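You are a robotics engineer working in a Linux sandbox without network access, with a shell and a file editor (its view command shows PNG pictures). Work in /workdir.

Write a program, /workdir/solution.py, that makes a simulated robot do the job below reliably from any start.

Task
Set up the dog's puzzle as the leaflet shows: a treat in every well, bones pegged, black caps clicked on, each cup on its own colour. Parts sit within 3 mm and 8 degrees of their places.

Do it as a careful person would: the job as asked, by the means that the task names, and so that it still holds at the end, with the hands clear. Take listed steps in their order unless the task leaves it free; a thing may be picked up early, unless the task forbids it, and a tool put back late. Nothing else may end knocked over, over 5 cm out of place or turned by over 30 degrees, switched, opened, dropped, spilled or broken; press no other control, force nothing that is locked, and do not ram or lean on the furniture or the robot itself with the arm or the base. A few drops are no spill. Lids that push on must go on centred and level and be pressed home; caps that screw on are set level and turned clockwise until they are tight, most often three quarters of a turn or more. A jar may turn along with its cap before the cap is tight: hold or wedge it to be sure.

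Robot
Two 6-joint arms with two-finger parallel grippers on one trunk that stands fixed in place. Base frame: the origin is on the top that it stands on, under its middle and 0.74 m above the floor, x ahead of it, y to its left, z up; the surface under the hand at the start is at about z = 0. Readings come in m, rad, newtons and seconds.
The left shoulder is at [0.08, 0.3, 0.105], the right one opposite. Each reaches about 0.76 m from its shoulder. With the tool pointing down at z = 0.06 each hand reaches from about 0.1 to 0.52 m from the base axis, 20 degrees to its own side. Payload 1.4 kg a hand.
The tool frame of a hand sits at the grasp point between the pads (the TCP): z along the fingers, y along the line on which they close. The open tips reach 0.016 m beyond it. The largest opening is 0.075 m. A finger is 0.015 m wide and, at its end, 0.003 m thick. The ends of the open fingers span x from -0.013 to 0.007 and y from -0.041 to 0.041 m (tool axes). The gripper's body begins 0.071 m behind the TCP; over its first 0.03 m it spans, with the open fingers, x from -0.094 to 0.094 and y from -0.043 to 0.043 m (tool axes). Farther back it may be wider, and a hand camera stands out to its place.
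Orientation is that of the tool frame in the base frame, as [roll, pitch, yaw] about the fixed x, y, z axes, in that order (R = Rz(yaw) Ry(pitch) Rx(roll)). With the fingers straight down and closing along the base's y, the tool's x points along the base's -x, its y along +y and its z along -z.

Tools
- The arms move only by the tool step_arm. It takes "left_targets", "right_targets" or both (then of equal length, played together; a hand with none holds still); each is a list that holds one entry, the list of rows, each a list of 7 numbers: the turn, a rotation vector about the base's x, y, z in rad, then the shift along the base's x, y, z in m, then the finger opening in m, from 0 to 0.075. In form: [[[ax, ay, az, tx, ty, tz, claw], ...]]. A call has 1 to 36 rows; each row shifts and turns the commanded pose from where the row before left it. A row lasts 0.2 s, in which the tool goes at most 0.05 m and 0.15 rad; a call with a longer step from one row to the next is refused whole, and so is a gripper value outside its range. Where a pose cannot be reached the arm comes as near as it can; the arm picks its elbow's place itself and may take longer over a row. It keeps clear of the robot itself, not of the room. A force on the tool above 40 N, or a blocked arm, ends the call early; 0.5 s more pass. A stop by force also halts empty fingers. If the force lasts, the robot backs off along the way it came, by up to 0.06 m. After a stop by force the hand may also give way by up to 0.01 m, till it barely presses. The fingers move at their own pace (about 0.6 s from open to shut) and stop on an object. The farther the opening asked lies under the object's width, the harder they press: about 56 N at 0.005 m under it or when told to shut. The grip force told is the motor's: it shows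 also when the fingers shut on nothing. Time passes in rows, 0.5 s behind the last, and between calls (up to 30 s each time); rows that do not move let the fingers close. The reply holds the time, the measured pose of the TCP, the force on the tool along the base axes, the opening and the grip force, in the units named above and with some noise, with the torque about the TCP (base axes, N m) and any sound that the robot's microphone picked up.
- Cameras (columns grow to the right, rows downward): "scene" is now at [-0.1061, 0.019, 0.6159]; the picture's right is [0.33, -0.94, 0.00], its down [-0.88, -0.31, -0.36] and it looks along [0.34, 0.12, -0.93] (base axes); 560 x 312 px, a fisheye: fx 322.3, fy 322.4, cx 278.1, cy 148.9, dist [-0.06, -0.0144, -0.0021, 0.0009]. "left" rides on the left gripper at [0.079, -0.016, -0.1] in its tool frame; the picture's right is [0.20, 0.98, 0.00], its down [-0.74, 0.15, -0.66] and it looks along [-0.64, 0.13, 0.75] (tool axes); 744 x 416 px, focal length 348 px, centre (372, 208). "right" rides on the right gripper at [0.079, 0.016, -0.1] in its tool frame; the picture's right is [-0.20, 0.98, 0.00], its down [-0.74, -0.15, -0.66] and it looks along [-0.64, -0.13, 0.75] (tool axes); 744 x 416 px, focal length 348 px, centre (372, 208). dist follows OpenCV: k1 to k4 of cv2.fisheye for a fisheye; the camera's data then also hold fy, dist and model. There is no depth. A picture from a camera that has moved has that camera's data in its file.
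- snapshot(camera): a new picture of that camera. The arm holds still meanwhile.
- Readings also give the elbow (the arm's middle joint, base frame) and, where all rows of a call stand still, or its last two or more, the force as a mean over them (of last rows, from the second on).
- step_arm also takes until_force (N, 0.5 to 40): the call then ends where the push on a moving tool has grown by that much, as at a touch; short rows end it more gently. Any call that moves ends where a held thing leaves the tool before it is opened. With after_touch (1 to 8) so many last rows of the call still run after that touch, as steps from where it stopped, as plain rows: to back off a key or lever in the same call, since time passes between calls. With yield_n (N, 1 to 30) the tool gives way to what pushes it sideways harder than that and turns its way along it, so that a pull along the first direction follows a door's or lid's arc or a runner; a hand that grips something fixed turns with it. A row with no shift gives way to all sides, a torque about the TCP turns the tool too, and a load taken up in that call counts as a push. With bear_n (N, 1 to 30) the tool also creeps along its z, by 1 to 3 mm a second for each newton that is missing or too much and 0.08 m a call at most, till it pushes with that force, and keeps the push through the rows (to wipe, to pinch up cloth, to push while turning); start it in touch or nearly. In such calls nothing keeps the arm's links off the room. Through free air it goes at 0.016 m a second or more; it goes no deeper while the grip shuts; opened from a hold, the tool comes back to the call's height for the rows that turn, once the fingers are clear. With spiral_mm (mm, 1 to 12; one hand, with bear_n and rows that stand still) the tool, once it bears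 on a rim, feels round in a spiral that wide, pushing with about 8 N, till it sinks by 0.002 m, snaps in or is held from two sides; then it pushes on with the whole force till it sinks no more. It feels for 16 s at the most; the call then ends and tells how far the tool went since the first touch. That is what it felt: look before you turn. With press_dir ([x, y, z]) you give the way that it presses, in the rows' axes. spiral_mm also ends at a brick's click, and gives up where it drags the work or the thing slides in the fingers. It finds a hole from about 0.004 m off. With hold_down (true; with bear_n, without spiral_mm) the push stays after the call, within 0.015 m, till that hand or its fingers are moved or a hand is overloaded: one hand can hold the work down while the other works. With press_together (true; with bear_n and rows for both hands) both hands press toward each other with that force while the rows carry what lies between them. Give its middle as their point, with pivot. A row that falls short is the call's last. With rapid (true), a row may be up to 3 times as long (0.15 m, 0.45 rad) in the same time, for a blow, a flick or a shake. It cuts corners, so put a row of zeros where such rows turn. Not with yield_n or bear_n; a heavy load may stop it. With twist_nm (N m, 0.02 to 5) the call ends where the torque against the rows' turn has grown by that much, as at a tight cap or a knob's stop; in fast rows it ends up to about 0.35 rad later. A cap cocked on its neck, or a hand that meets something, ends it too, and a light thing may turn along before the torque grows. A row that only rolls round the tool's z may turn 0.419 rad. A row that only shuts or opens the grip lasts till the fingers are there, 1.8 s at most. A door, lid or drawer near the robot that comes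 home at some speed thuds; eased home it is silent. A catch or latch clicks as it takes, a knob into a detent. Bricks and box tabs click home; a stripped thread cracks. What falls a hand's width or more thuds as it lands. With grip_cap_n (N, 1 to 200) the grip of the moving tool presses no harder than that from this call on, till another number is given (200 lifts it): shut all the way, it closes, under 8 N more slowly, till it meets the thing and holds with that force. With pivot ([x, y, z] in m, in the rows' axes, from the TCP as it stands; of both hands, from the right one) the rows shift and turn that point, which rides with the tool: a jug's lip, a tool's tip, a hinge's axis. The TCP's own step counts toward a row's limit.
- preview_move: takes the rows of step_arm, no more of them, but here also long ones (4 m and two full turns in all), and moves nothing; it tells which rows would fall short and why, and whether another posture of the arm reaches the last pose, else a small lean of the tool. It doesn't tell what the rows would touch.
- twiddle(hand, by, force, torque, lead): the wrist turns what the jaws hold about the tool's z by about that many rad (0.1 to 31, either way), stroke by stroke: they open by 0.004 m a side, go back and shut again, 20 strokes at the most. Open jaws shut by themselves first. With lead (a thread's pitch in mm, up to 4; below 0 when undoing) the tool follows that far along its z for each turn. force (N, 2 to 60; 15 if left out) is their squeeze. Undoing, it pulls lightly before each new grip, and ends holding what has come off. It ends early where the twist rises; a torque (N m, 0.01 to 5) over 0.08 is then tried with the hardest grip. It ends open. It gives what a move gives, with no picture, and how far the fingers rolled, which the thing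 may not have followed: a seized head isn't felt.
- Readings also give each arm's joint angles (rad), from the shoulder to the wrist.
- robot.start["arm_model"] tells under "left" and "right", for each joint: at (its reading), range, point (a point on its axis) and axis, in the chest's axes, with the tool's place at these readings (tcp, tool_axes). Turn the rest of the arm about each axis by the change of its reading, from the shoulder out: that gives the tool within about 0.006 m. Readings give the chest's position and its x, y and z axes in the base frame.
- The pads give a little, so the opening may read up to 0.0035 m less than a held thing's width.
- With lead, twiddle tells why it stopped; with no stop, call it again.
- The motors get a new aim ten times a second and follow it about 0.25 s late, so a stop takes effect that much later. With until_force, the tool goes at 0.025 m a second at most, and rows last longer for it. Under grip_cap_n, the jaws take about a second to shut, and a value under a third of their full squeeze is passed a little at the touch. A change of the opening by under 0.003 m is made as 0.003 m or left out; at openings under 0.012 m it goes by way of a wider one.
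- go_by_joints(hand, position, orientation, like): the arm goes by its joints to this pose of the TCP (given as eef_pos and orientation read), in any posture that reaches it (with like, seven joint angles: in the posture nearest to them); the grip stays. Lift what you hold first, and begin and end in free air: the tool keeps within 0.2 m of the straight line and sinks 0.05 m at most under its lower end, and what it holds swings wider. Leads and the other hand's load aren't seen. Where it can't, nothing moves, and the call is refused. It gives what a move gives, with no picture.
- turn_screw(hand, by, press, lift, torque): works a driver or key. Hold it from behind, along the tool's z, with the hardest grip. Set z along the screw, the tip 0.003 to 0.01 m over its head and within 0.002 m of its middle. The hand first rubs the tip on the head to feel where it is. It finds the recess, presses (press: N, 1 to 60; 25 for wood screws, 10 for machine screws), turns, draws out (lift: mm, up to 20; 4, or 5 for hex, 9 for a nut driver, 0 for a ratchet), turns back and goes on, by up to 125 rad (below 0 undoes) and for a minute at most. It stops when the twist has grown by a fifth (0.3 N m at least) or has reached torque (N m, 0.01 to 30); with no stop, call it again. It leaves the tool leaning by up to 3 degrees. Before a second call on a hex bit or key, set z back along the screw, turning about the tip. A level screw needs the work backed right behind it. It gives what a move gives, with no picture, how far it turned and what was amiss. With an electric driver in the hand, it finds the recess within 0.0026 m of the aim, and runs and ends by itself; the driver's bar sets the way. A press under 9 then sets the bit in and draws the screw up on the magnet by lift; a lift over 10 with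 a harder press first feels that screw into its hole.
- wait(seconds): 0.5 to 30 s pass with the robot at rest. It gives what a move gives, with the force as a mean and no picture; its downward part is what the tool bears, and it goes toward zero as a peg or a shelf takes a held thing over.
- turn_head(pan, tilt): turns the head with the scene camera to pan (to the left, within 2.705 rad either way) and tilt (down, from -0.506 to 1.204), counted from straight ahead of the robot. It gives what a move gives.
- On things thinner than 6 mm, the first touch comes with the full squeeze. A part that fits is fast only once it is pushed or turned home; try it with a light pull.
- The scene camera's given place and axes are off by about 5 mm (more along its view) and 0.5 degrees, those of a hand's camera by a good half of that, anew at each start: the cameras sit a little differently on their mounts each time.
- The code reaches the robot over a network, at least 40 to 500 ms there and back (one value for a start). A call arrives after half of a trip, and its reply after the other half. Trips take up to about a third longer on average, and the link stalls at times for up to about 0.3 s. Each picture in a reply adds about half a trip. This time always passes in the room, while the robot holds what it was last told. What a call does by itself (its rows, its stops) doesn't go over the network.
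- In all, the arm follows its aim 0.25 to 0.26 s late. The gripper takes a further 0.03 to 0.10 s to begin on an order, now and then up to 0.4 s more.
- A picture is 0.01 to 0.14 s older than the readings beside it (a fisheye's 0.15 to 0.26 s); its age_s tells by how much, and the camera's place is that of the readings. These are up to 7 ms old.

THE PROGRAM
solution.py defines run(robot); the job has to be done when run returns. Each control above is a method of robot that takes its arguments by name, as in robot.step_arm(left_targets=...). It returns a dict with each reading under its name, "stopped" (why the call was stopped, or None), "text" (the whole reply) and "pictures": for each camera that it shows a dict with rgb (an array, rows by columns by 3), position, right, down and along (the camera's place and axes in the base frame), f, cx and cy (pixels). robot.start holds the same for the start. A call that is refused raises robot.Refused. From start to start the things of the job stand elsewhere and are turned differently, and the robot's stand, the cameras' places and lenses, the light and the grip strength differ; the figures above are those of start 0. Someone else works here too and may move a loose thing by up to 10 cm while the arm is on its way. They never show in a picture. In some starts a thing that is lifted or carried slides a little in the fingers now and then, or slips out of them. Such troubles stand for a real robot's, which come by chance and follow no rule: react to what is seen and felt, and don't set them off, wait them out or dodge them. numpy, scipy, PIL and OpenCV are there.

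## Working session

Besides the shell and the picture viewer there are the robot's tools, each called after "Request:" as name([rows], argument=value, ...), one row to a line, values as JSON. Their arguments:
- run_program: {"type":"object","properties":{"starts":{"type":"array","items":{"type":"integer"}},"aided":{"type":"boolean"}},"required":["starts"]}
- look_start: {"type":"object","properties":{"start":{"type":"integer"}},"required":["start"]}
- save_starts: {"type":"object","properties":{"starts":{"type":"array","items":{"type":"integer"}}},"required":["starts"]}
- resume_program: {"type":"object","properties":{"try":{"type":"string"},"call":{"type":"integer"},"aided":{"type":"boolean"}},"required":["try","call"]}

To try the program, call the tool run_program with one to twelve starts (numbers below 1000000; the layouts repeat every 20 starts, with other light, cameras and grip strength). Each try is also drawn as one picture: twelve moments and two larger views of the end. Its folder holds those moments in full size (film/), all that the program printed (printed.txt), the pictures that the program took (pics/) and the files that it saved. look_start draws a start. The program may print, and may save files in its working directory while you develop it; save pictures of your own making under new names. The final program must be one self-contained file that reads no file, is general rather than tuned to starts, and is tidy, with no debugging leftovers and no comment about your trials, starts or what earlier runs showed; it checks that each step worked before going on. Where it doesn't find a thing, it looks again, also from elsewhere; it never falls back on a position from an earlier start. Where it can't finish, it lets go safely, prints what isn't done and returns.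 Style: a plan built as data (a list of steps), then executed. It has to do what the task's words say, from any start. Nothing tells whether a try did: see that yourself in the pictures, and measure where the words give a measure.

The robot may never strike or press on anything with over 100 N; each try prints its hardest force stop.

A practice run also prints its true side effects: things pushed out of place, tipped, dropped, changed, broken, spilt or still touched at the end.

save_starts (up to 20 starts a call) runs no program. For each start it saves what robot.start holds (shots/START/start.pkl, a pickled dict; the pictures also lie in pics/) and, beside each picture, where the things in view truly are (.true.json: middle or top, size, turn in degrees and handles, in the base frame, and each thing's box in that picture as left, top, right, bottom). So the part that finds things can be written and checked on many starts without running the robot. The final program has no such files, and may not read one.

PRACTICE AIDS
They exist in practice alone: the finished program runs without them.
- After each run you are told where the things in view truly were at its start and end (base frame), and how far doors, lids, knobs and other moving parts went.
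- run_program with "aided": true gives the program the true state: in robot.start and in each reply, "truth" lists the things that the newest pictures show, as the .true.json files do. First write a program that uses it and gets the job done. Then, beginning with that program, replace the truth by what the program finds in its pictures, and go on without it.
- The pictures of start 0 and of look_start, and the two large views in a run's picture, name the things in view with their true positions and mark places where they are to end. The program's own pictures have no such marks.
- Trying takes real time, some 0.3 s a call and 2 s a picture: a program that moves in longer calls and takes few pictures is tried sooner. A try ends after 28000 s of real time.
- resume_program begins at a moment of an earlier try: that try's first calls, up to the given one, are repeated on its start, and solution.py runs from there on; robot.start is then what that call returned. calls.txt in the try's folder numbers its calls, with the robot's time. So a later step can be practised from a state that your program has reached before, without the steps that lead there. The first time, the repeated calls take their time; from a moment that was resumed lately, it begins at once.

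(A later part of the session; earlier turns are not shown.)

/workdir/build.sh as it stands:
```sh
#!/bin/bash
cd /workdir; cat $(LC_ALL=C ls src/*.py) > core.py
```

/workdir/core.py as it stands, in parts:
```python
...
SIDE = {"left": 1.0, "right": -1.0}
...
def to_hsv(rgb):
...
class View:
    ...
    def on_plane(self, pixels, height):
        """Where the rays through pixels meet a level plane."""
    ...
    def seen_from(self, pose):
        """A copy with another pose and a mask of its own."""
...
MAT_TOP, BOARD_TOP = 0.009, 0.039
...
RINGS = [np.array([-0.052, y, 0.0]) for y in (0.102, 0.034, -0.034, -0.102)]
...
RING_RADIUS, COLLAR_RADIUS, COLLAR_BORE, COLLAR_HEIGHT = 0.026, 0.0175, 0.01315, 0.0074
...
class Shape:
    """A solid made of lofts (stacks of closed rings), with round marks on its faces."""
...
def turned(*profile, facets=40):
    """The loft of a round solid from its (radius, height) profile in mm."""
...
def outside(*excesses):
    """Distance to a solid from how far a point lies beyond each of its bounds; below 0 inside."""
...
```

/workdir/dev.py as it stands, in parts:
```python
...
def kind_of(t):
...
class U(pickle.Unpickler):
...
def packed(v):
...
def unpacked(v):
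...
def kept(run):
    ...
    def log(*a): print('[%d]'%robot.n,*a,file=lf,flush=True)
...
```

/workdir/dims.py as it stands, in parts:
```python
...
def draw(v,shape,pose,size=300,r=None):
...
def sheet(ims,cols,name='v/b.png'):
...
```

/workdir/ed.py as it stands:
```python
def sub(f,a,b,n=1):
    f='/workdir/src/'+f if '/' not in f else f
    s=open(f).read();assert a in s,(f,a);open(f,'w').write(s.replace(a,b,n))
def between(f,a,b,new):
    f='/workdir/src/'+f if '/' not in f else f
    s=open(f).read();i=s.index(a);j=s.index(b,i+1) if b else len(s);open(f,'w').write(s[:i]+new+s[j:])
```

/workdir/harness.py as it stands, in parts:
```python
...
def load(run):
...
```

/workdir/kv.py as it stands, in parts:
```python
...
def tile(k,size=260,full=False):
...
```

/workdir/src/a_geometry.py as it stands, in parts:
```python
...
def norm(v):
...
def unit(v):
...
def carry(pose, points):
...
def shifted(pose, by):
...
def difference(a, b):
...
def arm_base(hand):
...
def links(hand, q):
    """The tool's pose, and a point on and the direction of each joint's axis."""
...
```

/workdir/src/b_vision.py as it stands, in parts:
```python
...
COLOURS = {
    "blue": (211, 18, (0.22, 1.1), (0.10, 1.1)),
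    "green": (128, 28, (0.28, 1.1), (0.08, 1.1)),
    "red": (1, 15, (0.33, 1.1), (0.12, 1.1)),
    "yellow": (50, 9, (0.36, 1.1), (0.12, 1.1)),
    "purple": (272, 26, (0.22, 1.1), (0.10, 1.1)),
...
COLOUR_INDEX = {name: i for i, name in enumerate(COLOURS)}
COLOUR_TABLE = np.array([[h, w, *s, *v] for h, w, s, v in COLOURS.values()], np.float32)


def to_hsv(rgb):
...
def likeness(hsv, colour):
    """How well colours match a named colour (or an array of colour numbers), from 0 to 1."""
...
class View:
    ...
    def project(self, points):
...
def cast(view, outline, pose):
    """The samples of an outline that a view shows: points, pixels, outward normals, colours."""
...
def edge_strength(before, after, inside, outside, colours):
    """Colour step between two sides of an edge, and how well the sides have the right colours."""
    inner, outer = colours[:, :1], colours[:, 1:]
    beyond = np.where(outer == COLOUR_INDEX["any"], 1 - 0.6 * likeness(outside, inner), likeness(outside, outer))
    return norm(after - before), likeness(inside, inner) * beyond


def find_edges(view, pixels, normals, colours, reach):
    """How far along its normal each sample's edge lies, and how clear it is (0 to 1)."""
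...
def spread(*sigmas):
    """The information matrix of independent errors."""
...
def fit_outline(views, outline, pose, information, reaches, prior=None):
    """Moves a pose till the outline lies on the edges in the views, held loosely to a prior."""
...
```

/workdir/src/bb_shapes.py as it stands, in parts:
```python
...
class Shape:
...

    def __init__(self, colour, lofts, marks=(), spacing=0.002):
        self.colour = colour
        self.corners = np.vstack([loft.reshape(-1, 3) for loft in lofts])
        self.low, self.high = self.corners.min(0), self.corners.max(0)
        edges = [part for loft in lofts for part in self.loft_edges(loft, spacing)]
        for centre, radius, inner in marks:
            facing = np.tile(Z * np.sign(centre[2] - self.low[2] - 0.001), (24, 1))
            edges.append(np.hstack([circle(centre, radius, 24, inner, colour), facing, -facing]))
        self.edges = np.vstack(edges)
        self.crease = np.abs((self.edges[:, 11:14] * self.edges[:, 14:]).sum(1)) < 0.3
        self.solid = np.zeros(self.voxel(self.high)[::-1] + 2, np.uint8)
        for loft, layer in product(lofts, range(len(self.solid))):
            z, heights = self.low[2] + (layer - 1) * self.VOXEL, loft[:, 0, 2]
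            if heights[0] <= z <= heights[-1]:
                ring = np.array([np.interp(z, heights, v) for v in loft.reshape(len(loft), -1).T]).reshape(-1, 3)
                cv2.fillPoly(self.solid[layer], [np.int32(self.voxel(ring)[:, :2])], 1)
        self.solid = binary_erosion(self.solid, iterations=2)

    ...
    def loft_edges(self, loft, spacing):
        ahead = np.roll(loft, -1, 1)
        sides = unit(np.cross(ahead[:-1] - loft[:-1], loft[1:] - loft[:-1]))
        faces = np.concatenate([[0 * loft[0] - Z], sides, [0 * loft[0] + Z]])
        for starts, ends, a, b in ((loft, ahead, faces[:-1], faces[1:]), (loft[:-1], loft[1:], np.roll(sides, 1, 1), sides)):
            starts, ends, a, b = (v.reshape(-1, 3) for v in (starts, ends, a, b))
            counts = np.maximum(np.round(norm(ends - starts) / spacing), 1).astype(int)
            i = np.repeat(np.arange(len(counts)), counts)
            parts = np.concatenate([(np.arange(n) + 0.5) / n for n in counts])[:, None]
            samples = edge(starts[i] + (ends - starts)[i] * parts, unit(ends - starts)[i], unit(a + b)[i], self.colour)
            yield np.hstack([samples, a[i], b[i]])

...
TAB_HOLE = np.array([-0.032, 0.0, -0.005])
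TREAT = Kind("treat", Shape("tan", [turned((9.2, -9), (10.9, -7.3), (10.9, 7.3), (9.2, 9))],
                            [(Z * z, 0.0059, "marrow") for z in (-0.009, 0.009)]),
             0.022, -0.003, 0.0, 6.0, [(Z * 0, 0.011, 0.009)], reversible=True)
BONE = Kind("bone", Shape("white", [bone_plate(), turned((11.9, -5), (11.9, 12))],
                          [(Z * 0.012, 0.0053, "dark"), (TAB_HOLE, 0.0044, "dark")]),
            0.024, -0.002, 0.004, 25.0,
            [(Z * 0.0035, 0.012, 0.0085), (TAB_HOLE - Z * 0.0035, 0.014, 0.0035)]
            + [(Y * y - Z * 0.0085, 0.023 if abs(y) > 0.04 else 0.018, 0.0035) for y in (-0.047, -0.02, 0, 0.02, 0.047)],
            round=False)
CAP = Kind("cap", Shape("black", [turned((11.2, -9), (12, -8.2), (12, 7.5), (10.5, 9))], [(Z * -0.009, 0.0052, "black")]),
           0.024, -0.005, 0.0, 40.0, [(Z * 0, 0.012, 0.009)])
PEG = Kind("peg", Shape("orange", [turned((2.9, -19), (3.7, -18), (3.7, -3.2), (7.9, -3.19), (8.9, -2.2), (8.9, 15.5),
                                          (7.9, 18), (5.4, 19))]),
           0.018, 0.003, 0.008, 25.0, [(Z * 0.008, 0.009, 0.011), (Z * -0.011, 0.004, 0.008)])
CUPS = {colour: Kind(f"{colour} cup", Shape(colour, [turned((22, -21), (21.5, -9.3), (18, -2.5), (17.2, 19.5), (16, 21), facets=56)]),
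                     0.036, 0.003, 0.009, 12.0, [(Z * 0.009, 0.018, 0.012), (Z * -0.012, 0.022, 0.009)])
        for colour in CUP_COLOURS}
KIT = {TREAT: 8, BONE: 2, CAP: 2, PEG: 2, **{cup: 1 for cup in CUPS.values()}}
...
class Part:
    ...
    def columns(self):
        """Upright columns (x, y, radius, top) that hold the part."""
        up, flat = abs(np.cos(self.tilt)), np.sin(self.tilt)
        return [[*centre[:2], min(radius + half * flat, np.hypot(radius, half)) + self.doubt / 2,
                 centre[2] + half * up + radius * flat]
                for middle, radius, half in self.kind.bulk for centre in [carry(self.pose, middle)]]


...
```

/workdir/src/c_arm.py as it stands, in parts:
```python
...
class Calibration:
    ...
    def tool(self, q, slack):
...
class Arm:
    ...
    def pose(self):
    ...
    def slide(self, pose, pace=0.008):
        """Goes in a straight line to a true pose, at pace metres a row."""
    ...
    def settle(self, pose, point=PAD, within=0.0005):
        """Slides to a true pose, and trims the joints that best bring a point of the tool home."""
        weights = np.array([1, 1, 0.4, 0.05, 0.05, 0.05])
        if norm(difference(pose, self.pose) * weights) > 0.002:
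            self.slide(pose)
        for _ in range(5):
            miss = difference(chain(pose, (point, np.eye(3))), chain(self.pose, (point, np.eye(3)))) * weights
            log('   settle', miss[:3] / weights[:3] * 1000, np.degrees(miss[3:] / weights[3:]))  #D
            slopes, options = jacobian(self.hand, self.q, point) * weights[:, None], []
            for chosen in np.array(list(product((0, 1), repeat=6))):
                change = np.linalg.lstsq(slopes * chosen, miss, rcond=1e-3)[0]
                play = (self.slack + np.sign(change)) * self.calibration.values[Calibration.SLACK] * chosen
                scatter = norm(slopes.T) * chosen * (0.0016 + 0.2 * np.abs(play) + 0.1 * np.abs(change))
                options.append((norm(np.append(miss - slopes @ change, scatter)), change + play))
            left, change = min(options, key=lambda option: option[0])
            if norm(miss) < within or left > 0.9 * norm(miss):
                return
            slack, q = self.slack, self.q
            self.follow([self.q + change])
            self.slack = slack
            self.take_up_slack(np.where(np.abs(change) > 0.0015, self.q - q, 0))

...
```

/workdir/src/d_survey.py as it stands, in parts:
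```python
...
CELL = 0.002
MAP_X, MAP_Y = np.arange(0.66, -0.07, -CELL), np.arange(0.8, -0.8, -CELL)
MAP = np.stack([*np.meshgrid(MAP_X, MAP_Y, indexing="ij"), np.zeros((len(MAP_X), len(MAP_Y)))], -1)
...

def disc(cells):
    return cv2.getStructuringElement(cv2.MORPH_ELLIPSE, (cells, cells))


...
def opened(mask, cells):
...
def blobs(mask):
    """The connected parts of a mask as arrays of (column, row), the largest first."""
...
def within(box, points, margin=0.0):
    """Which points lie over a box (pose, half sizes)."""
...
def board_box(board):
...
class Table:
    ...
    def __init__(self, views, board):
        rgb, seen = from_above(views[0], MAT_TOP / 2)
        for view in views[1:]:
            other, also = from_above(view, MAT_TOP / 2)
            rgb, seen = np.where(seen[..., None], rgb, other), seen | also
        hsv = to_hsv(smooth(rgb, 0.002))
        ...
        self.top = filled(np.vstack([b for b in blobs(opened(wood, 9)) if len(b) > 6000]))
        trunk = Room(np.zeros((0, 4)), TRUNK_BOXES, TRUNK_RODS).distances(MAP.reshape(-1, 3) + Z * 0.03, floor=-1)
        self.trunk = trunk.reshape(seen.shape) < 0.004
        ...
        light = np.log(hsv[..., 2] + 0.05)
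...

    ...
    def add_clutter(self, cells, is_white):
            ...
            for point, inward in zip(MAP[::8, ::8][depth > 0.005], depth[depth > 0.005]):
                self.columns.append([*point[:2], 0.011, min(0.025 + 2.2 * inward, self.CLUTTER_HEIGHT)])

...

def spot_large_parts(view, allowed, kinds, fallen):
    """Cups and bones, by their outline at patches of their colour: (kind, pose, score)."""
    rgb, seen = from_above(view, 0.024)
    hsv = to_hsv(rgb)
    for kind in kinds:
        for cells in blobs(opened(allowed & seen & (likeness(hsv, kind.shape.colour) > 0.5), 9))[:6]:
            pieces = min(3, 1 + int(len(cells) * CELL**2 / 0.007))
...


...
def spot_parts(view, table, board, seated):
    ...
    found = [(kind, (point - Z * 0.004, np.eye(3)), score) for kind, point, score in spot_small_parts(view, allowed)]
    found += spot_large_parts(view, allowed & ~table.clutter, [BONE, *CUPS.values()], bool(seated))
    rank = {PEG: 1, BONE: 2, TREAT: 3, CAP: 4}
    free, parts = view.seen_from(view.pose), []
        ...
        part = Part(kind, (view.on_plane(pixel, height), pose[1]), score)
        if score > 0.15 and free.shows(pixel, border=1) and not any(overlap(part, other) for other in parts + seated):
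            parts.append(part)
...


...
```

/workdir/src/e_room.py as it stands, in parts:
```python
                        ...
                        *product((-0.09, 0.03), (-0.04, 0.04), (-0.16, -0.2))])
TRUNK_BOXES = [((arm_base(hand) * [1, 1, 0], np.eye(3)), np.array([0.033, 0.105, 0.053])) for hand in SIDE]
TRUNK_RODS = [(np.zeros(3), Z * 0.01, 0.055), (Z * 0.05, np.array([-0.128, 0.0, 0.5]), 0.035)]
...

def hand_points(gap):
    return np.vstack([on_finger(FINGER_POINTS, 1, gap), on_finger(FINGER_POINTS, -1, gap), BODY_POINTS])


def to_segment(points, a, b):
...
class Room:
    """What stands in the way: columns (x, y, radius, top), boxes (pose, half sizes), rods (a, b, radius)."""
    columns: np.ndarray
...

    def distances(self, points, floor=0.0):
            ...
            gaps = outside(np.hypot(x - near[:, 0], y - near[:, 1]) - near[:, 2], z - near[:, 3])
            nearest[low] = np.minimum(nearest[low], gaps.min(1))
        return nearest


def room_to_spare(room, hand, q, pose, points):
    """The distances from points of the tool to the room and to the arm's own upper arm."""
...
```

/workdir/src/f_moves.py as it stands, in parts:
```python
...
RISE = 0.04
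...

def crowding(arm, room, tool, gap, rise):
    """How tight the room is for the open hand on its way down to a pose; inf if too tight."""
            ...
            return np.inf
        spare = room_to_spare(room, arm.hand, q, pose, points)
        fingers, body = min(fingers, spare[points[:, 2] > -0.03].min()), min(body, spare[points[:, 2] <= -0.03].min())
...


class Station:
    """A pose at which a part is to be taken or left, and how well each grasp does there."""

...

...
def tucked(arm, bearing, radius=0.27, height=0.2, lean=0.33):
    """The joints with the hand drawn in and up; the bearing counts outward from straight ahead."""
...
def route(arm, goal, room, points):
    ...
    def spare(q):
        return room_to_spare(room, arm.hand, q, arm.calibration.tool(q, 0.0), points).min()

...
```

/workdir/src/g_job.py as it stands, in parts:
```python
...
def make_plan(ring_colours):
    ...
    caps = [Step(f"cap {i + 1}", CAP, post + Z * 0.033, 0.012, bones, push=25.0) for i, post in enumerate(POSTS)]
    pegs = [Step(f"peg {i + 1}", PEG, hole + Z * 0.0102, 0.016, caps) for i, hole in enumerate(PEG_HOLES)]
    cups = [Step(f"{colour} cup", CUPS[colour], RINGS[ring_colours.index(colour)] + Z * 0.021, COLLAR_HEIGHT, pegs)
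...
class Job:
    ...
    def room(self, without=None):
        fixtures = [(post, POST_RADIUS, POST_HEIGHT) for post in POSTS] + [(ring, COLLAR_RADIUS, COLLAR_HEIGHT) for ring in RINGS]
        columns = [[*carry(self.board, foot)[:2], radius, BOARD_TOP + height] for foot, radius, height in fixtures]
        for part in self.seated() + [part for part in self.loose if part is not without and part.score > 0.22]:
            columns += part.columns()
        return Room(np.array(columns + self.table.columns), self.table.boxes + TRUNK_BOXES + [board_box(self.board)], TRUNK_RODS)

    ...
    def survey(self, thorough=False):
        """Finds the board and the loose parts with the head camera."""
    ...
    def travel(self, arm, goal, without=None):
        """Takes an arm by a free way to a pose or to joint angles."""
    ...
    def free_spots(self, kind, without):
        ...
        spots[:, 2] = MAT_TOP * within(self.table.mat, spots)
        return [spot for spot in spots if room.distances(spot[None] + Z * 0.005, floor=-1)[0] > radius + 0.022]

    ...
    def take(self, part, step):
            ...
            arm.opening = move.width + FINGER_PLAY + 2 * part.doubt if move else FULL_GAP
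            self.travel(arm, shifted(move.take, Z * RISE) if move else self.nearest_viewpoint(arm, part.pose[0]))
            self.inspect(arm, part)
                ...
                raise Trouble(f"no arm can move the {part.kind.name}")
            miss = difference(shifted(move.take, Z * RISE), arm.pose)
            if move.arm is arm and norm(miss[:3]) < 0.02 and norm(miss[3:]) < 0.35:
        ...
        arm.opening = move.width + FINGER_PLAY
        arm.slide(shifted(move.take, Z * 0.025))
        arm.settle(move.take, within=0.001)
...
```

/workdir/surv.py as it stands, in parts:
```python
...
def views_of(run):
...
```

```bash
cd /workdir; grep -v "calib\|options" runs/013_start0/log.txt | cut -c1-120 | awk '/== purple/{exit} {print}' | head -120; python3 kv.py 013_start0 inspect,held,after
```

```text
[9] board [302.7 -22.6  39. ] 0.1262383074618474 0.8384710883021644
[9] == bone 1 cpu 5
[9]   direct inf
[9]   relay inf
[26]     truth-found [ -99.6 -107.     9. ] tilt 0 yaw -177.1
[26]   seen bone 0.28 [ 544.6 -172.5   12.8] tilt 5 moved [-2.   9.7  0.6]
[26] !! bone 1: the bone is not where it was seen
[29] == bone 1 cpu 12
[29]   direct inf
[29]   relay inf
[46]     truth-found [ -94.2 -407.9    9.3] tilt 0 yaw 179.1
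[46]   seen bone 0.22 [539.2 127.8  12.1] tilt 2 moved [ -7.5 -16.4   0. ]
[46] !! bone 1: the bone is not where it was seen
[49] == bone 1 cpu 20
[49]   direct 0.67
[51]     truth-found [ 5.5 -6.6 -1.3] tilt 0 yaw -0.4
[51]   seen bone 0.57 [ 374.5 -273.3   22.1] tilt 1 moved [13.2 -5.   1. ]
[51]   direct 0.47
[53]     truth-found [ 5.2 -6.8 -0.5] tilt 0 yaw -0.3
[53]   seen bone 0.52 [ 374.8 -273.2   21.6] tilt 0 moved [ 0.3  0.1 -0.5]
[53]   direct 0.20
[53]   take right grasp 98 cost 0.20 q [ 0.1  0.1  2.   0.8  1.5 -0.2]
[55]    settle [-0.1 -0.2  1.2] [-0.1 -0.2  0.2]
[56]   grip gap 23.0 in hand [-0.5 -0.2 15.1] 21.1
[59]     truth-found [ 2.9 -6.5 -1.6] tilt 0 yaw -0.1
[59]   held 0.44 [ 0.9  0.4 -0.6] [0.2 0.4 0.4]
[59]   board 0.84 73 [ 1.5 -0.4  0.2] [ 0.3  0.  -0.1]
[60]    settle [1.3 1.2 3.6] [ 0.2 -0.6 -0.1]
[61]    settle [-0.2 -0.2  1.1] [-0.2 -0.3 -0. ]
[62]   inserted [ 1.1  1.6 24.2] [-2.3 -1.3  8.5]
[65]     truth-found [ 3.5 -5.5 -0. ] tilt 0 yaw -10.1
[65] == bone 2 cpu 22
[65]   direct 0.03
[67]     truth-found [69.1 55.4 -0.2] tilt 0 yaw -151.0
[67]   seen bone 0.06 [ 377.2 -330.5   21.2] tilt 179 moved [21.3  9.5  0.2]
[67] !! bone 2: the bone is not where it was seen
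[70] == bone 2 cpu 27
[70]   direct inf
[70]   relay inf
[72]     truth-found [  15.8 -272.9   29.9] tilt 0 yaw -116.8
[72]   seen bone 0.04 [329.3 322.5  21.1] tilt 179 moved [21.  26.3  0.1]
[72] !! bone 2: the bone is not where it was seen
[75] == bone 2 cpu 32
[75]   direct inf
[75]   relay inf
[77]     truth-found [-10.5 -95.8  29.6] tilt 0 yaw -10.4
[77]   seen bone 0.08 [368.5 135.9  22. ] tilt 175 moved [3.6 1.  1. ]
[77] !! bone 2: the bone is not where it was seen
[80] == cap 1 cpu 38
[80]   direct inf
[80]   relay inf
[80]   relay lying inf
[82]   seen cap 0.13 [385.8 353.2  21. ] tilt 90 moved [ -3.8 -10.    3. ]
[82] !! cap 1: the cap is not where it was seen
[85] == cap 1 cpu 45
[85]   direct 0.58
[87]   seen cap 0.38 [ 265.9 -311.2   16.9] tilt 0 moved [  4.8 -10.3  -1.1]
[87] !! cap 1: the cap is not where it was seen
[91] == cap 1 cpu 50
[91]   direct 0.69
[94]   seen cap 0.58 [ 199.4 -222.7   16.4] tilt 0 moved [ 8.5 -8.  -1.6]
[94]   direct 0.67
[94]   take right grasp 16 cost 0.67 q [ 0.4 -0.5  2.4  1.2  1.2 -1.5]
[96]    settle [0.1 0.1 1.3] [ 0.3 -0.3  0.2]
[97]   grip gap 22.7 in hand [-1.8 -0.1 12.3] 35.1
[100]   held 0.86 [-1.  -0.   0.1] [ 0.4  1.8 -0.3]
[100]   board 0.76 51 [0.1 0.9 0.3] [ 0.1 -0.1 -0.1]
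[101]    settle [-0.3  1.8  5.2] [ 0.9 -0.8  0.1]
[102]    settle [-0.4 -0.3  4.7] [ 0.2 -1.   0. ]
[103]    settle [0.7 0.9 4.5] [ 0.3 -1.   0. ]
[104]    settle [0.5 0.8 4. ] [ 0.2 -1.   0. ]
[105]    settle [0.1 0.6 3.7] [ 0.1 -0.9  0. ]
[107]   inserted [ 0.9 -1.4  6.1] [ 0.3 -0.4  0.4]
[107]   pressed [ 0.9 -1.4  6.1] [ 0.3 -0.4  0.4]
[110] == cap 2 cpu 51
[110]   direct 0.41
[112]   seen cap 0.17 [ 291.5 -226.8   21.1] tilt 88 moved [ 2.3 -8.1  3.1]
[112] !! cap 2: the cap is not where it was seen
[115] == cap 2 cpu 57
[115]   direct 0.41
[117]   seen cap 0.21 [ 290.7 -284.    18. ] tilt 0 moved [ -0.6 -11.1   0. ]
[117] !! cap 2: the cap is not where it was seen
[120] == cap 2 cpu 62
[120]   direct 0.43
[122]   seen cap 0.33 [ 265.4 -311.7   17.4] tilt 0 moved [  4.3 -10.7  -0.6]
[122] !! cap 2: the cap is not where it was seen
[125] == peg 1 cpu 67
[125]   direct 1.19
[127]     truth-found [ 4.2 -3.7 -0.6] tilt 0
[127]   seen peg 0.49 [ 281.8 -371.3   28.6] tilt 5 moved [-1.2 -4.2  0.6]
[127]   direct 0.50
[127]   take right grasp 17 cost 0.50 q [-0.3 -0.5  2.4  0.7  1.5 -0.1]
[129]    settle [-0.4  0.7  1.3] [-0.1 -0.3  0. ]
[130]   grip gap 16.5 in hand [ 3.4  0.6 19.6] 22.2
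[133]     truth-found [ 0.2 -6.8 -1.5] tilt 6
[133]   held 0.32 [-0.6  0.  -0.2] [-2.1  4.1  3. ]
[133]   board 0.71 139 [ 1.6 -0.7  0.5] [ 0.3  0.  -0.3]
[134]    settle [ 0.8  1.2 -0.9] [-0.1 -0.2 -0.2]
[135]    settle [-0.5  0.6 -1.2] [-0.2 -0.1 -0.2]
[136]    settle [-0.5  1.   0.6] [-0.  -0.3  0.1]
[137]    settle [-0.7  1.   0.5] [-0.1 -0.3  0.1]
[138]    settle [-0.7  0.9  0.4] [-0.1 -0.3  0.1]
[140]   inserted [ 0.4  0.7 17.1] [-1.1  0.3  8.6]
[143]     truth-found [-9.5 -2.4  0.8] tilt 100
[143] == peg 2 cpu 68
[143]   direct 0.14
[145]     truth-found [ 0.2 -7.9  0.8] tilt 0
[145]   seen peg 0.39 [425.8 -13.1  27.2] tilt 1 moved [ 2.7  0.7 -0.8]
[145] !! peg 2: the peg is not where it was seen
[149] == peg 2 cpu 73
[149]   direct 0.09
[152]     truth-found [14.6 -5.   1.5] tilt 100
[152]   seen peg 0.21 [298.4  48.   48.5] tilt 71 moved [ 9.8  1.1 -9.5]
[152] !! peg 2: the peg is not where it was seen
[156] == peg 2 cpu 78
[156]   direct 0.14
[159]     truth-found [-0.4 -6.2  0.7] tilt 0
[159]   seen peg 0.38 [426.4 -14.8  27.3] tilt 1 moved [ 3.2 -1.  -0.7]
[159] !! peg 2: the peg is not where it was seen
```

View /workdir/v/b.png

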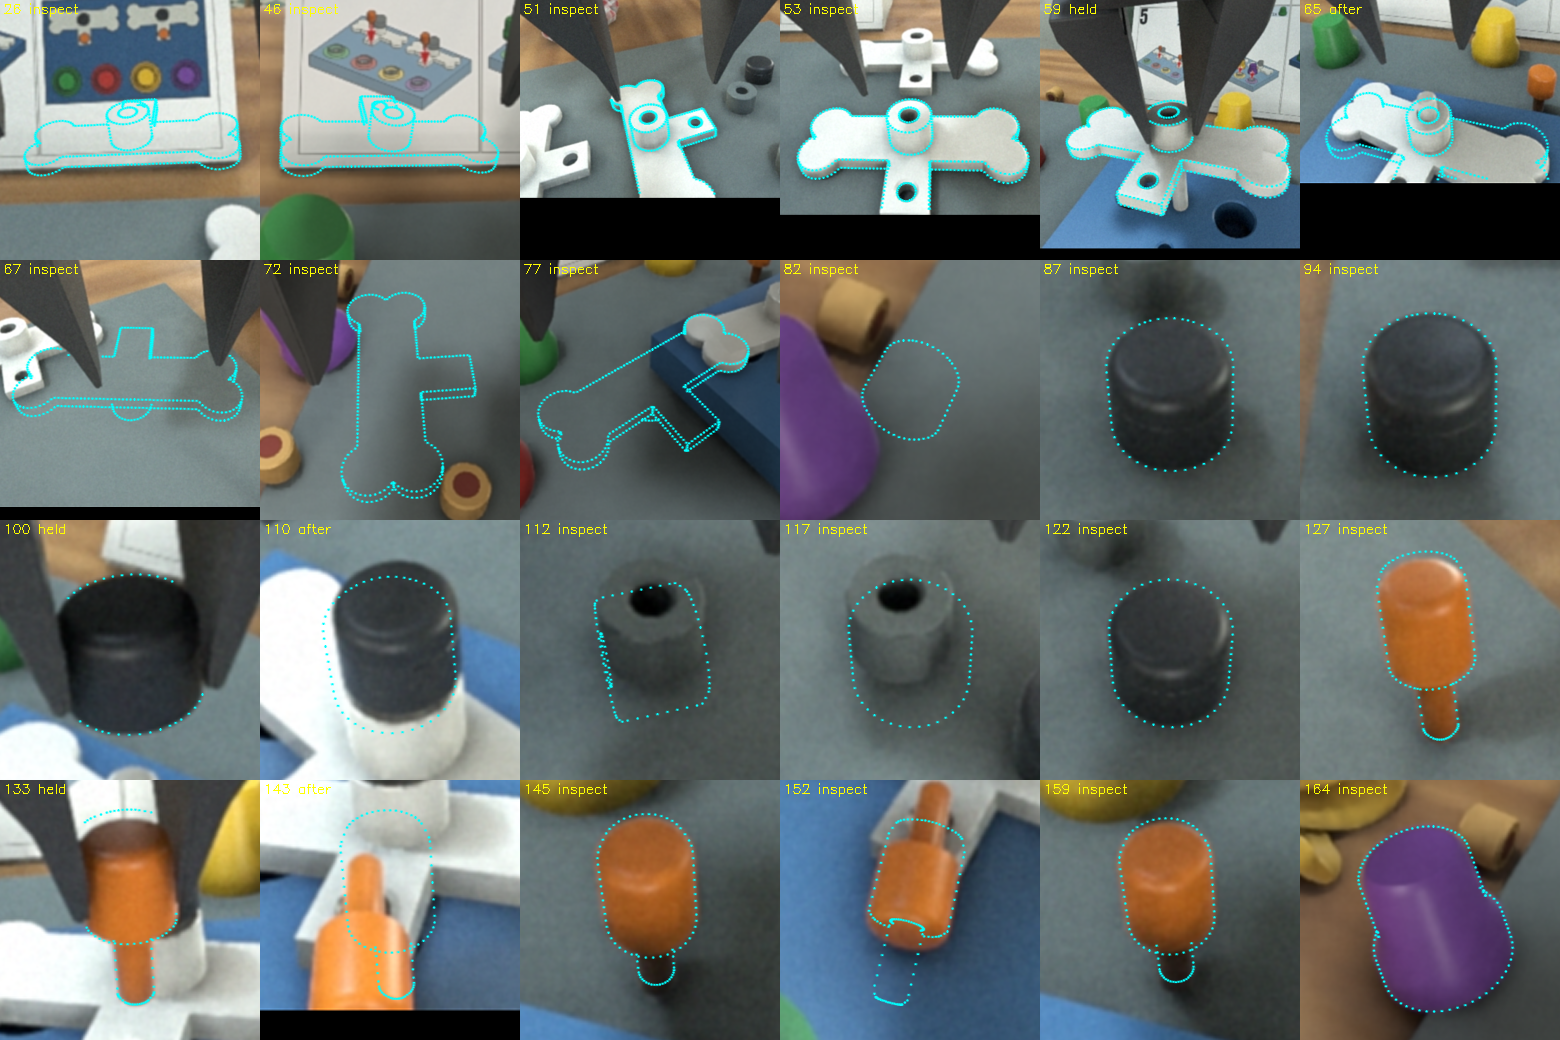

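```bash
cd /workdir && python3 - <<'E'
from kv import *
K=[k for k in kept('013_start0') if k[0]=='survey']
sheet([tile(K[i]) for i in (0,3,8,14)],2)
seen=set()
for r in ('013_start0',):
  for k in kept(r):
    for t in k[4] or []:
        key=(t['name'],tuple(t['size']))
        if key not in seen: seen.add(key);print(key)
E
```

```text
('marrow treat', (0.022, 0.022, 0.018))
('green puzzle cup', (0.044, 0.044, 0.042))
('red puzzle cup', (0.044, 0.044, 0.042))
('yellow puzzle cup', (0.044, 0.044, 0.042))
('purple puzzle cup', (0.044, 0.044, 0.042))
('bone paddle', (0.123, 0.066, 0.024))
('lock peg', (0.018, 0.018, 0.038))
```

View /workdir/v/b.png

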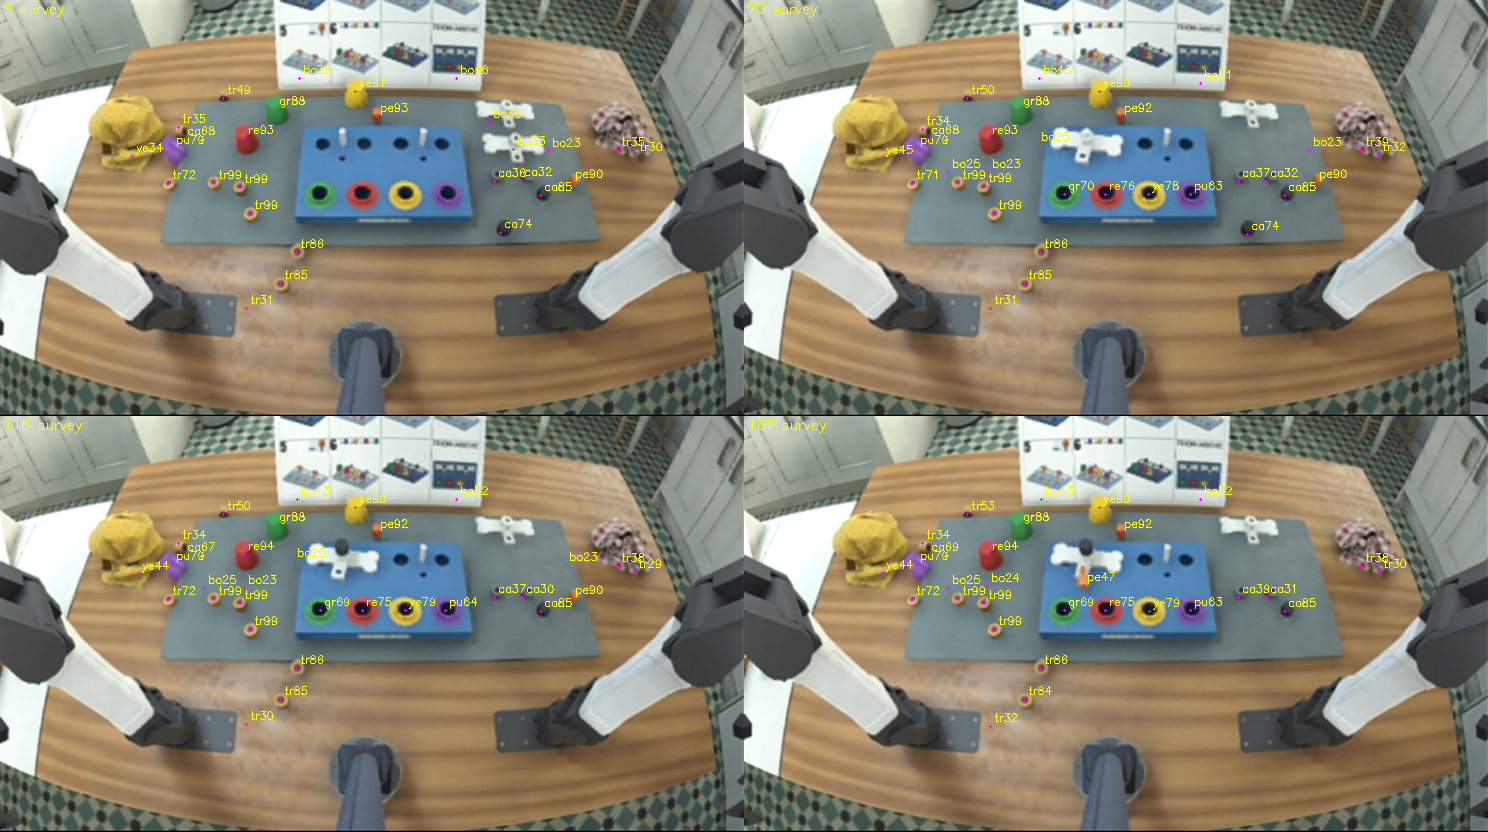

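```bash
cd /workdir && python3 - <<'E'
from ed import *
sub('b_vision.py','''COLOUR_TABLE = np.array([[h, w, *s, *v] for h, w, s, v in COLOURS.values()], np.float32)
''','''COLOUR_TABLE = np.array([[h, w, *s, *v] for h, w, s, v in COLOURS.values()], np.float32)
BRIGHTER = np.array([{"white": 1, "black": -1}.get(name, 0) for name in COLOURS])
''')
sub('b_vision.py','''    beyond = np.where(outer == COLOUR_INDEX["any"], 1 - 0.6 * likeness(outside, inner), likeness(outside, outer))
''','''    contrast = np.clip(BRIGHTER[inner] * np.log((inside[..., 2] + 0.02) / (outside[..., 2] + 0.02)) / 0.3, -0.5, 1)
    unlike = 1 - 0.6 * likeness(outside, inner) * (1 - contrast)
    beyond = np.where(outer == COLOUR_INDEX["any"], unlike, likeness(outside, outer))
''')
E
./build.sh; cat > dim2.py <<'E'
from dev import *
from dims import sheet,draw
from scipy.optimize import least_squares
np.set_printoptions(precision=2)
M={'peg':(lambda p,c:Shape(c,[turned((p[0]-p[5],-19),(p[0],-19+p[5]),(p[0],p[1]),(p[2]-p[3],p[1]+.01),(p[2],p[1]+p[3]),(p[2],19-p[4]),(p[2]-.3*p[4],19-.3*p[4]),(p[2]-p[4],19))]),[3.7,-3,8.9,1.,2.5,.8]),
 'cup':(lambda p,c:Shape(c,[turned((p[0],-21),(p[1],p[2]),(p[3],p[4]),(p[5],21-p[6]),(p[5]-p[6],21),facets=56)]),[22,21.5,-9,18.5,-3,17,1.5]),
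 'treat':(lambda p,c:Shape(c,[turned((p[0]-p[1],-p[2]),(p[0],p[1]-p[2]),(p[0],p[2]-p[1]),(p[0]-p[1],p[2]))],[(Z*p[2]/1000,p[3]/1000,'marrow'),(-Z*p[2]/1000,p[3]/1000,'marrow')]),[10.9,1.7,9,5.9]),
 'cap':(lambda p,c:Shape(c,[turned((p[0]-p[1],-p[3]),(p[0],p[1]-p[3]),(p[0],p[3]-p[2]),(p[0]-.3*p[2],p[3]-.3*p[2]),(p[0]-p[2],p[3]))]),[11.5,.8,2,9])}
name=sys.argv[1];make,p0=M[name];p=np.array(p0,float)
K=[k for r in sys.argv[2].split(',') for k in kept(r) if k[0]=='inspect' and name in k[3][0].kind.name and k[3][0].score>.3 and k[3][0].tilt<.2][:12]
V=[unpacked(k[2]) for k in K];C=[k[3][0].kind.shape.colour for k in K];poses=[(k[3][0].pose[0]*[1,1,0]+Z*(k[3][0].kind.half+.009*(k[3][0].pose[0][2]>k[3][0].kind.half+.005)),np.eye(3)) for k in K]
for it in range(5):
    S={c:make(p,c) for c in set(C)};D=[{c:make(p+.3*e,c) for c in set(C)} for e in np.eye(len(p))];A=np.eye(len(p))*2;b=-2*(p-p0);sc=[]
    for i,(v,c) in enumerate(zip(V,C)):
        f=fit_outline([v],S[c],poses[i],spread(.01,.01,.0001,.004,.004,.01),(4,3,2));poses[i]=(np.append(f.pose[0][:2],poses[i][0][2]),np.eye(3));sc.append(f.score)
        pts,px,n,col=cast(v,S[c],poses[i]);o,w=find_edges(v,px,n,col,2.5);w=w/(1+(o/1.2)**2)
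        J=[]
        for d in D:
            _,px2,n2,_=cast(v,d[c],poses[i]);j=(norm(px[:,None]-px2[None])+5*(1-n@n2.T)).argmin(1);J.append(np.clip(((px2[j]-px)*n).sum(1)/.3,-4,4))
        J=np.array(J).T;T=np.stack([((v.project(pts+1e-4*a)-px)*n).sum(1)*10 for a in (X,Y,Z)],1)
        H=np.linalg.inv((T.T*w)@T+np.diag([1e-3,1e-3,3.]));JT=(J.T*w)@T
        A+=(J.T*w)@J-JT@H@JT.T;b+=(J.T*w)@o-JT@H@((T.T*w)@o)
    p=p+np.linalg.solve(A,b);print(p,np.round(sc,2))
sheet([draw(v,make(p,c),q,260) for v,c,q in zip(V,C,poses)][:6],6,f'v/{name}.png')
E
for k in peg cap cup; do python3 dim2.py $k 013_start0 | sed -n '1p;$p'; done; python3 dim2.py treat 011_start0 | sed -n '1p;$p'; python3 -c "
import cv2,numpy as np;cv2.imwrite('v/b.png',np.vstack([cv2.imread(f'v/{k}.png') for k in ('peg','cap','cup')]))"
```

```text
[ 3.7  -2.37  8.89  1.63  3.3   0.79] [0.41 0.35 0.36]
[ 3.77 -1.81  8.89  2.18  3.13  0.57] [0.62 0.53 0.51]
[11.53  0.8   2.06  9.04] [0.67 0.84 0.66]
[11.54  0.81  2.02  9.03] [0.68 0.85 0.66]
[22.15 21.6  -9.8  18.45 -3.36 16.6   2.11] [0.6  0.61 0.26 0.32]
[ 21.96  21.63 -10.27  18.17  -3.22  16.12   1.84] [0.66 0.77 0.55 0.45]
[11.02  1.29  9.06  6.02] [0.48 0.71 0.68 0.71 0.71]
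[11.04  1.2   9.03  6.03] [0.62 0.84 0.87 0.86 0.8 ]
```

View /workdir/v/b.png

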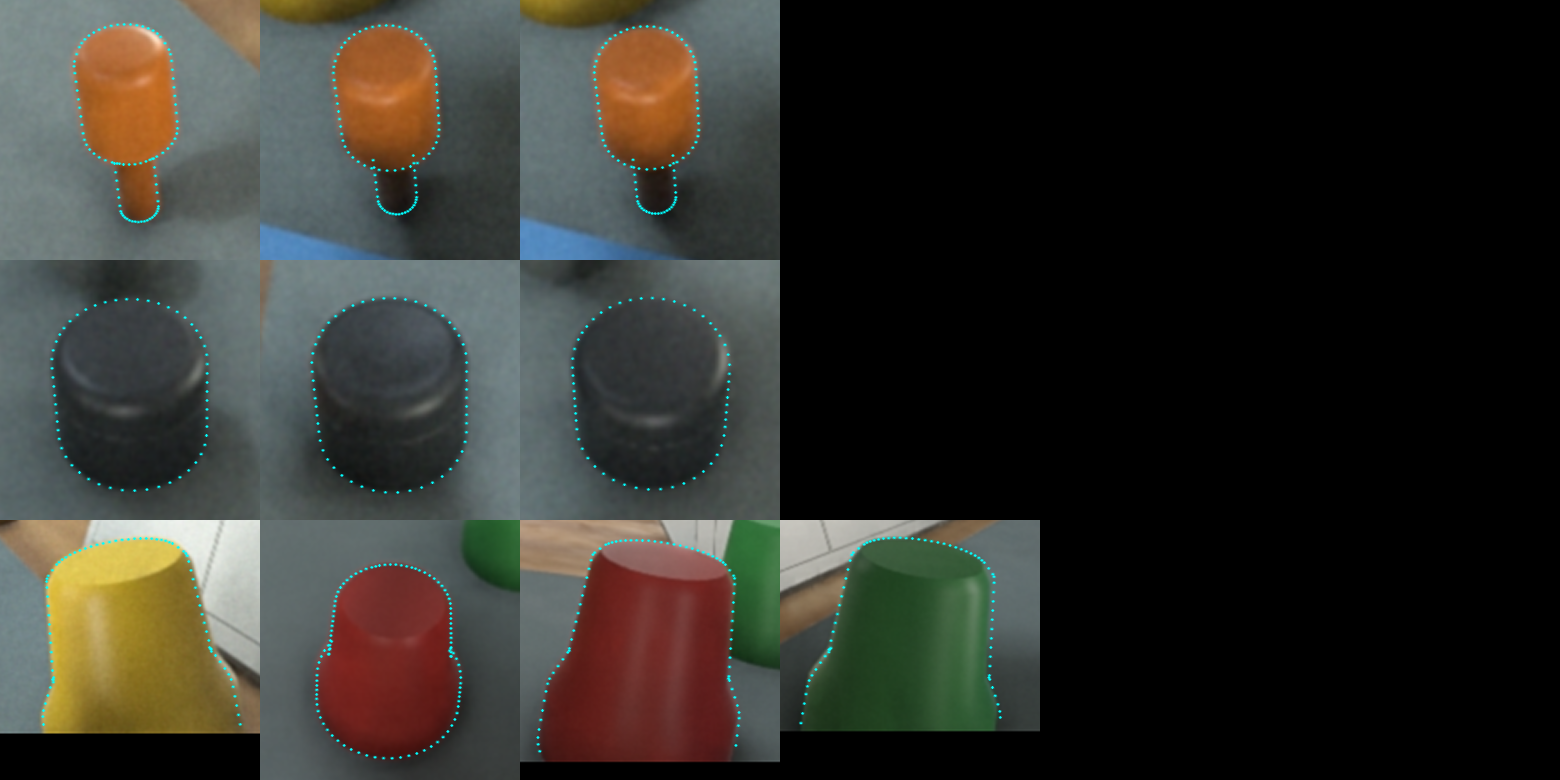

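```bash
cd /workdir && python3 - <<'E'
from ed import *
sub('bb_shapes.py','''turned((9.2, -9), (10.9, -7.3), (10.9, 7.3), (9.2, 9))''','''turned((9.8, -9), (11, -7.8), (11, 7.8), (9.8, 9))''')
sub('bb_shapes.py','0.0059, "marrow"','0.006, "marrow"')
sub('bb_shapes.py','''turned((11.2, -9), (12, -8.2), (12, 7.5), (10.5, 9))], [(Z * -0.009, 0.0052, "black")]),
           0.024, -0.005, 0.0, 40.0, [(Z * 0, 0.012, 0.009)])''','''turned((10.7, -9), (11.5, -8.2), (11.5, 7), (10.9, 8.4), (9.5, 9))],
                        [(Z * -0.009, 0.0052, "black")]),
           0.023, -0.005, 0.0, 40.0, [(Z * 0, 0.0115, 0.009)])''')
sub('bb_shapes.py','''turned((2.9, -19), (3.7, -18), (3.7, -3.2), (7.9, -3.19), (8.9, -2.2), (8.9, 15.5),
                                          (7.9, 18), (5.4, 19))''','''turned((3.2, -19), (3.8, -18.4), (3.8, -2), (6.8, -1.99), (8.9, 0.2), (8.9, 15.9),
                                          (8, 18.1), (5.8, 19))''')
sub('bb_shapes.py','turned((22, -21), (21.5, -9.3), (18, -2.5), (17.2, 19.5), (16, 21), facets=56)','turned((22, -21), (21.6, -10.3), (18.2, -3.2), (16.1, 19.5), (14.8, 21), facets=56)')
sub('bb_shapes.py','0.036, 0.003, 0.009, 12.0','0.035, 0.003, 0.009, 12.0')
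sub('bb_shapes.py','''        for starts, ends, a, b in ((loft, ahead, faces[:-1], faces[1:]), (loft[:-1], loft[1:], np.roll(sides, 1, 1), sides)):
            starts, ends, a, b = (v.reshape(-1, 3) for v in (starts, ends, a, b))
            counts = np.maximum(np.round(norm(ends - starts) / spacing), 1).astype(int)
''','''        for edges in ((loft, ahead, faces[:-1], faces[1:]), (loft[:-1], loft[1:], np.roll(sides, 1, 1), sides)):
            starts, ends, a, b = (v.reshape(-1, 3) for v in edges)
            counts = np.diff(np.round(np.cumsum(norm(ends - starts)) / spacing), prepend=0).astype(int)
''')
sub('bb_shapes.py','spacing=0.002','spacing=0.0014')
sub('g_job.py','Z * 0.0102, 0.016','Z * 0.009, 0.017')
# soft obstacles
sub('bb_shapes.py','''        """Upright columns (x, y, radius, top) that hold the part."""
''','''        """Upright columns (x, y, radius, top, firmness) that hold the part. A spot that may be a shadow isn't firm."""
        firm = self.doubt < 0.006 or self.score > 0.5 and self.kind not in (TREAT, CAP)
''')
sub('bb_shapes.py','centre[2] + half * up + radius * flat]','centre[2] + half * up + radius * flat, firm]')
sub('d_survey.py','self.CLUTTER_HEIGHT)])','self.CLUTTER_HEIGHT), True])')
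sub('d_survey.py','Room(np.zeros((0, 4)), TRUNK_BOXES, TRUNK_RODS).distances','TRUNK.distances')
sub('g_job.py','radius, BOARD_TOP + height] for','radius, BOARD_TOP + height, True] for')
sub('g_job.py','self.table.boxes + TRUNK_BOXES + [board_box(self.board)], TRUNK_RODS)','self.table.boxes + [board_box(self.board)], [])')
sub('e_room.py','''            nearest[low] = np.minimum(nearest[low], gaps.min(1))
''','''            gaps = np.where(near[:, 4], gaps, np.maximum(gaps, 0.002))
            nearest[low] = np.minimum(nearest[low], gaps.min(1))
''')
sub('e_room.py','columns (x, y, radius, top), boxes (pose, half sizes), rods (a, b, radius)','columns (as of a part), boxes (pose, half sizes) and rods (a, b, radius)')
between('e_room.py','TRUNK_BOXES = ','\n\ndef hand_points','')
between('e_room.py','def room_to_spare',None,'''TRUNK = Room(np.zeros((0, 5)), [((arm_base(hand) * [1, 1, 0], np.eye(3)), np.array([0.033, 0.105, 0.053])) for hand in SIDE],
             [(np.zeros(3), Z * 0.01, 0.055), (Z * 0.05, np.array([-0.128, 0.0, 0.5]), 0.035)]
             + [(arm_base(hand) * [1, 1, 0], arm_base(hand), 0.04) for hand in SIDE])


def room_to_spare(room, arm, q, points):
    """The distances from points of the tool to the room, and to the robot as its own readings place it."""
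    read_pose, joints, _ = links(arm.hand, q)
    own = carry(read_pose, points)
    return np.minimum.reduce([room.distances(carry(arm.calibration.tool(q, 0.0), points)), TRUNK.distances(own, floor=-1),
                              to_segment(own, joints[1], joints[2]) - 0.047])


''')
sub('g_job.py','room_to_spare(room, arm.hand, q, pose, points)','room_to_spare(room, arm, q, points)')
sub('g_job.py','if room.distances(spot[None] + Z * 0.005, floor=-1)[0] > radius + 0.022]','if min(r.distances(spot[None] + Z * 0.005, floor=-1)[0] for r in (room, TRUNK)) > radius + 0.022]')
sub('f_moves.py','room_to_spare(room, arm.hand, q, arm.calibration.tool(q, 0.0), points)','room_to_spare(room, arm, q, points)')
between('f_moves.py','def crowding','class Station','''def backed_off(tool, distance):
    """The tool pose moved away from a part, halfway between straight up and back along the fingers."""
    return shifted(tool, unit(Z - tool[1][:, 2]) * distance)


def crowding(arm, room, tool, gap, rise):
    """How tight the room is for the open hand at a pose and on its way there; inf if too tight."""
    points, cost = hand_points(gap), 0.0
    is_finger = points[:, 2] > -0.03
    for pose in (tool, shifted(tool, Z * 0.005), backed_off(tool, RISE / 2), backed_off(tool, RISE), shifted(tool, Z * rise)):
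        q = arm.joints(pose)
        if q is None:
            return np.inf
        spare = room_to_spare(room, arm, q, points)
        fingers, body = spare[is_finger].min(), spare[~is_finger].min()
        if fingers < 0.0015 or body < 0.0018 or body < 0.007 and body != 0.002:
            return np.inf
        cost = max(cost, 4 * max(1 - fingers / 0.008, 0) ** 2 * (pose is not tool) + 2.5 * max(1 - body / 0.022, 0) ** 2)
    return cost


''')
sub('g_job.py','self.travel(arm, shifted(move.take, Z * RISE) if move','self.travel(arm, backed_off(move.take, RISE) if move')
sub('g_job.py','difference(shifted(move.take, Z * RISE), arm.pose)','difference(backed_off(move.take, RISE), arm.pose)')
sub('g_job.py','arm.slide(shifted(move.take, Z * 0.025))','arm.slide(backed_off(move.take, 0.025))')
# spotting
sub('d_survey.py','''        for cells in blobs(opened(allowed & seen & (likeness(hsv, kind.shape.colour) > 0.5), 9))[:6]:''','''        coloured = (likeness(hsv, kind.shape.colour) > 0.5) & (hsv[..., 2] > pale * (kind is BONE))
        for cells in blobs(opened(allowed & seen & coloured, 9))[:6]:''')
sub('d_survey.py','def spot_large_parts(view, allowed, kinds, fallen):','def spot_large_parts(view, allowed, mat, fallen):')
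sub('d_survey.py','''    hsv = to_hsv(rgb)
    for kind in kinds:''','''    hsv = to_hsv(rgb)
    pale = min(1.4 * np.median(hsv[within(mat, MAP) & seen, 2]), 0.85)
    for kind in (BONE, *CUPS.values()):''')
sub('d_survey.py','''allowed & ~table.clutter, [BONE, *CUPS.values()], bool(seated))
''','''allowed & ~table.clutter, table.mat, bool(seated))
    sills = carry(board, RINGS)
''')
sub('d_survey.py','''        if score > 0.15 and free''','''        if table.clutter[map_cell(part.pose[0])]:
            part.score = score = score / 2
        if kind not in (TREAT, PEG) and norm((sills - view.on_plane(pixel, BOARD_TOP))).min() < RING_RADIUS:
            continue
        if score > 0.15 and free''')
sub('d_survey.py','''def disc(''','''def map_cell(point):
    """The row and the column of a point."""
    return tuple(np.clip(np.round(([MAP_X[0], MAP_Y[0]] - point[:2]) / CELL).astype(int), 0, np.array(MAP.shape[:2]) - 1))


def disc(''')
sub('c_arm.py','weights = np.array([1, 1, 0.4, 0.05, 0.05, 0.05])','weights = np.array([1, 1, 0.6, 0.07, 0.07, 0.05])')
E
./build.sh; cat > sv.py <<'E'
"""offline survey test"""
from kv import *
from surv import views_of
from harness import load
class R: pass
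def job_of(run):
    r=R();r.start=load(run)[0][2];job=Job(r);V,T=views_of(run);it=iter(V);job.head_view=lambda b:next(it);job.survey(True)
    for a in job.arms: a.q=tucked(a,2.35,.3,.21)
    return job,V,T
if __name__=='__main__':
  ims=[]
  for run in sys.argv[1:]:
    job,V,T=job_of(run);K=job.loose
    tr={id(p) for p in K for t in T if kind_of(t) is p.kind and norm(p.pose[0][:2]-t['centre'][:2])<.028}
    print(run,len(job.table.boxes),' | '.join(' '.join('%d%s'%(p.score*100,'' if id(p) in tr else '?') for p in [p for p in K if p.kind is k][:KIT[k]+2]) for k in KIT))
    v=V[1].seen_from(job.head);im=tile(('survey',0,packed(v),K,None,None))
    for m,c in ((job.table.clutter,(0,0,255)),(within(job.table.mat,MAP),(0,255,0))):
        for ct in cv2.findContours(np.uint8(m),cv2.RETR_LIST,cv2.CHAIN_APPROX_NONE)[0]: cv2.polylines(im,[np.int32(v.project(MAP[ct[:,0,1],ct[:,0,0]]+Z*.005)*1.33)],True,c,1)
    ims.append(im)
  sheet(ims[:6],2)
E
python3 sv.py 013_start0 010_start1 010_start7 008_start5 007_start14 006_start6
```

```text
013_start0 2 99 99 99 86 85 72 49 35 35? 31? | 73 71 18? | 85? 74? 68? 36? | 93 90 | 83 | 91 18? | 94 | 88
010_start1 2 99 99 99 98 85 60 49 46 32? 30? | 70 66 | 91? 80? 53? 38? | 90 89 | 83 | 92 17? | 86 | 87
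010_start7 2 98 97 96 87 87? 79? 73 69? 65? 54 | 69 63 19? | 82? 71? 44? 38? | 92 90 56? | 39 | 94 | 83 | 81
008_start5 2 99 98 96 80 74? 59? 43 42 28 27? | 66 65 32? | 84 74? 36? 30? | 88 86 | 77 | 86 15? | 88 | 73
007_start14 2 99 99 98 86 64 60 58 46 35 31? | 71 67 | 80 75 44? 32? | 92 81 | 82 | 91 19? | 91 | 82
006_start6 2 99 99 65? 65? 63 34? 24? 24? 23? 21? | 69 36 34? | 86 85 81? 71? | 92 90 | 91 | 88 |  | 88
```

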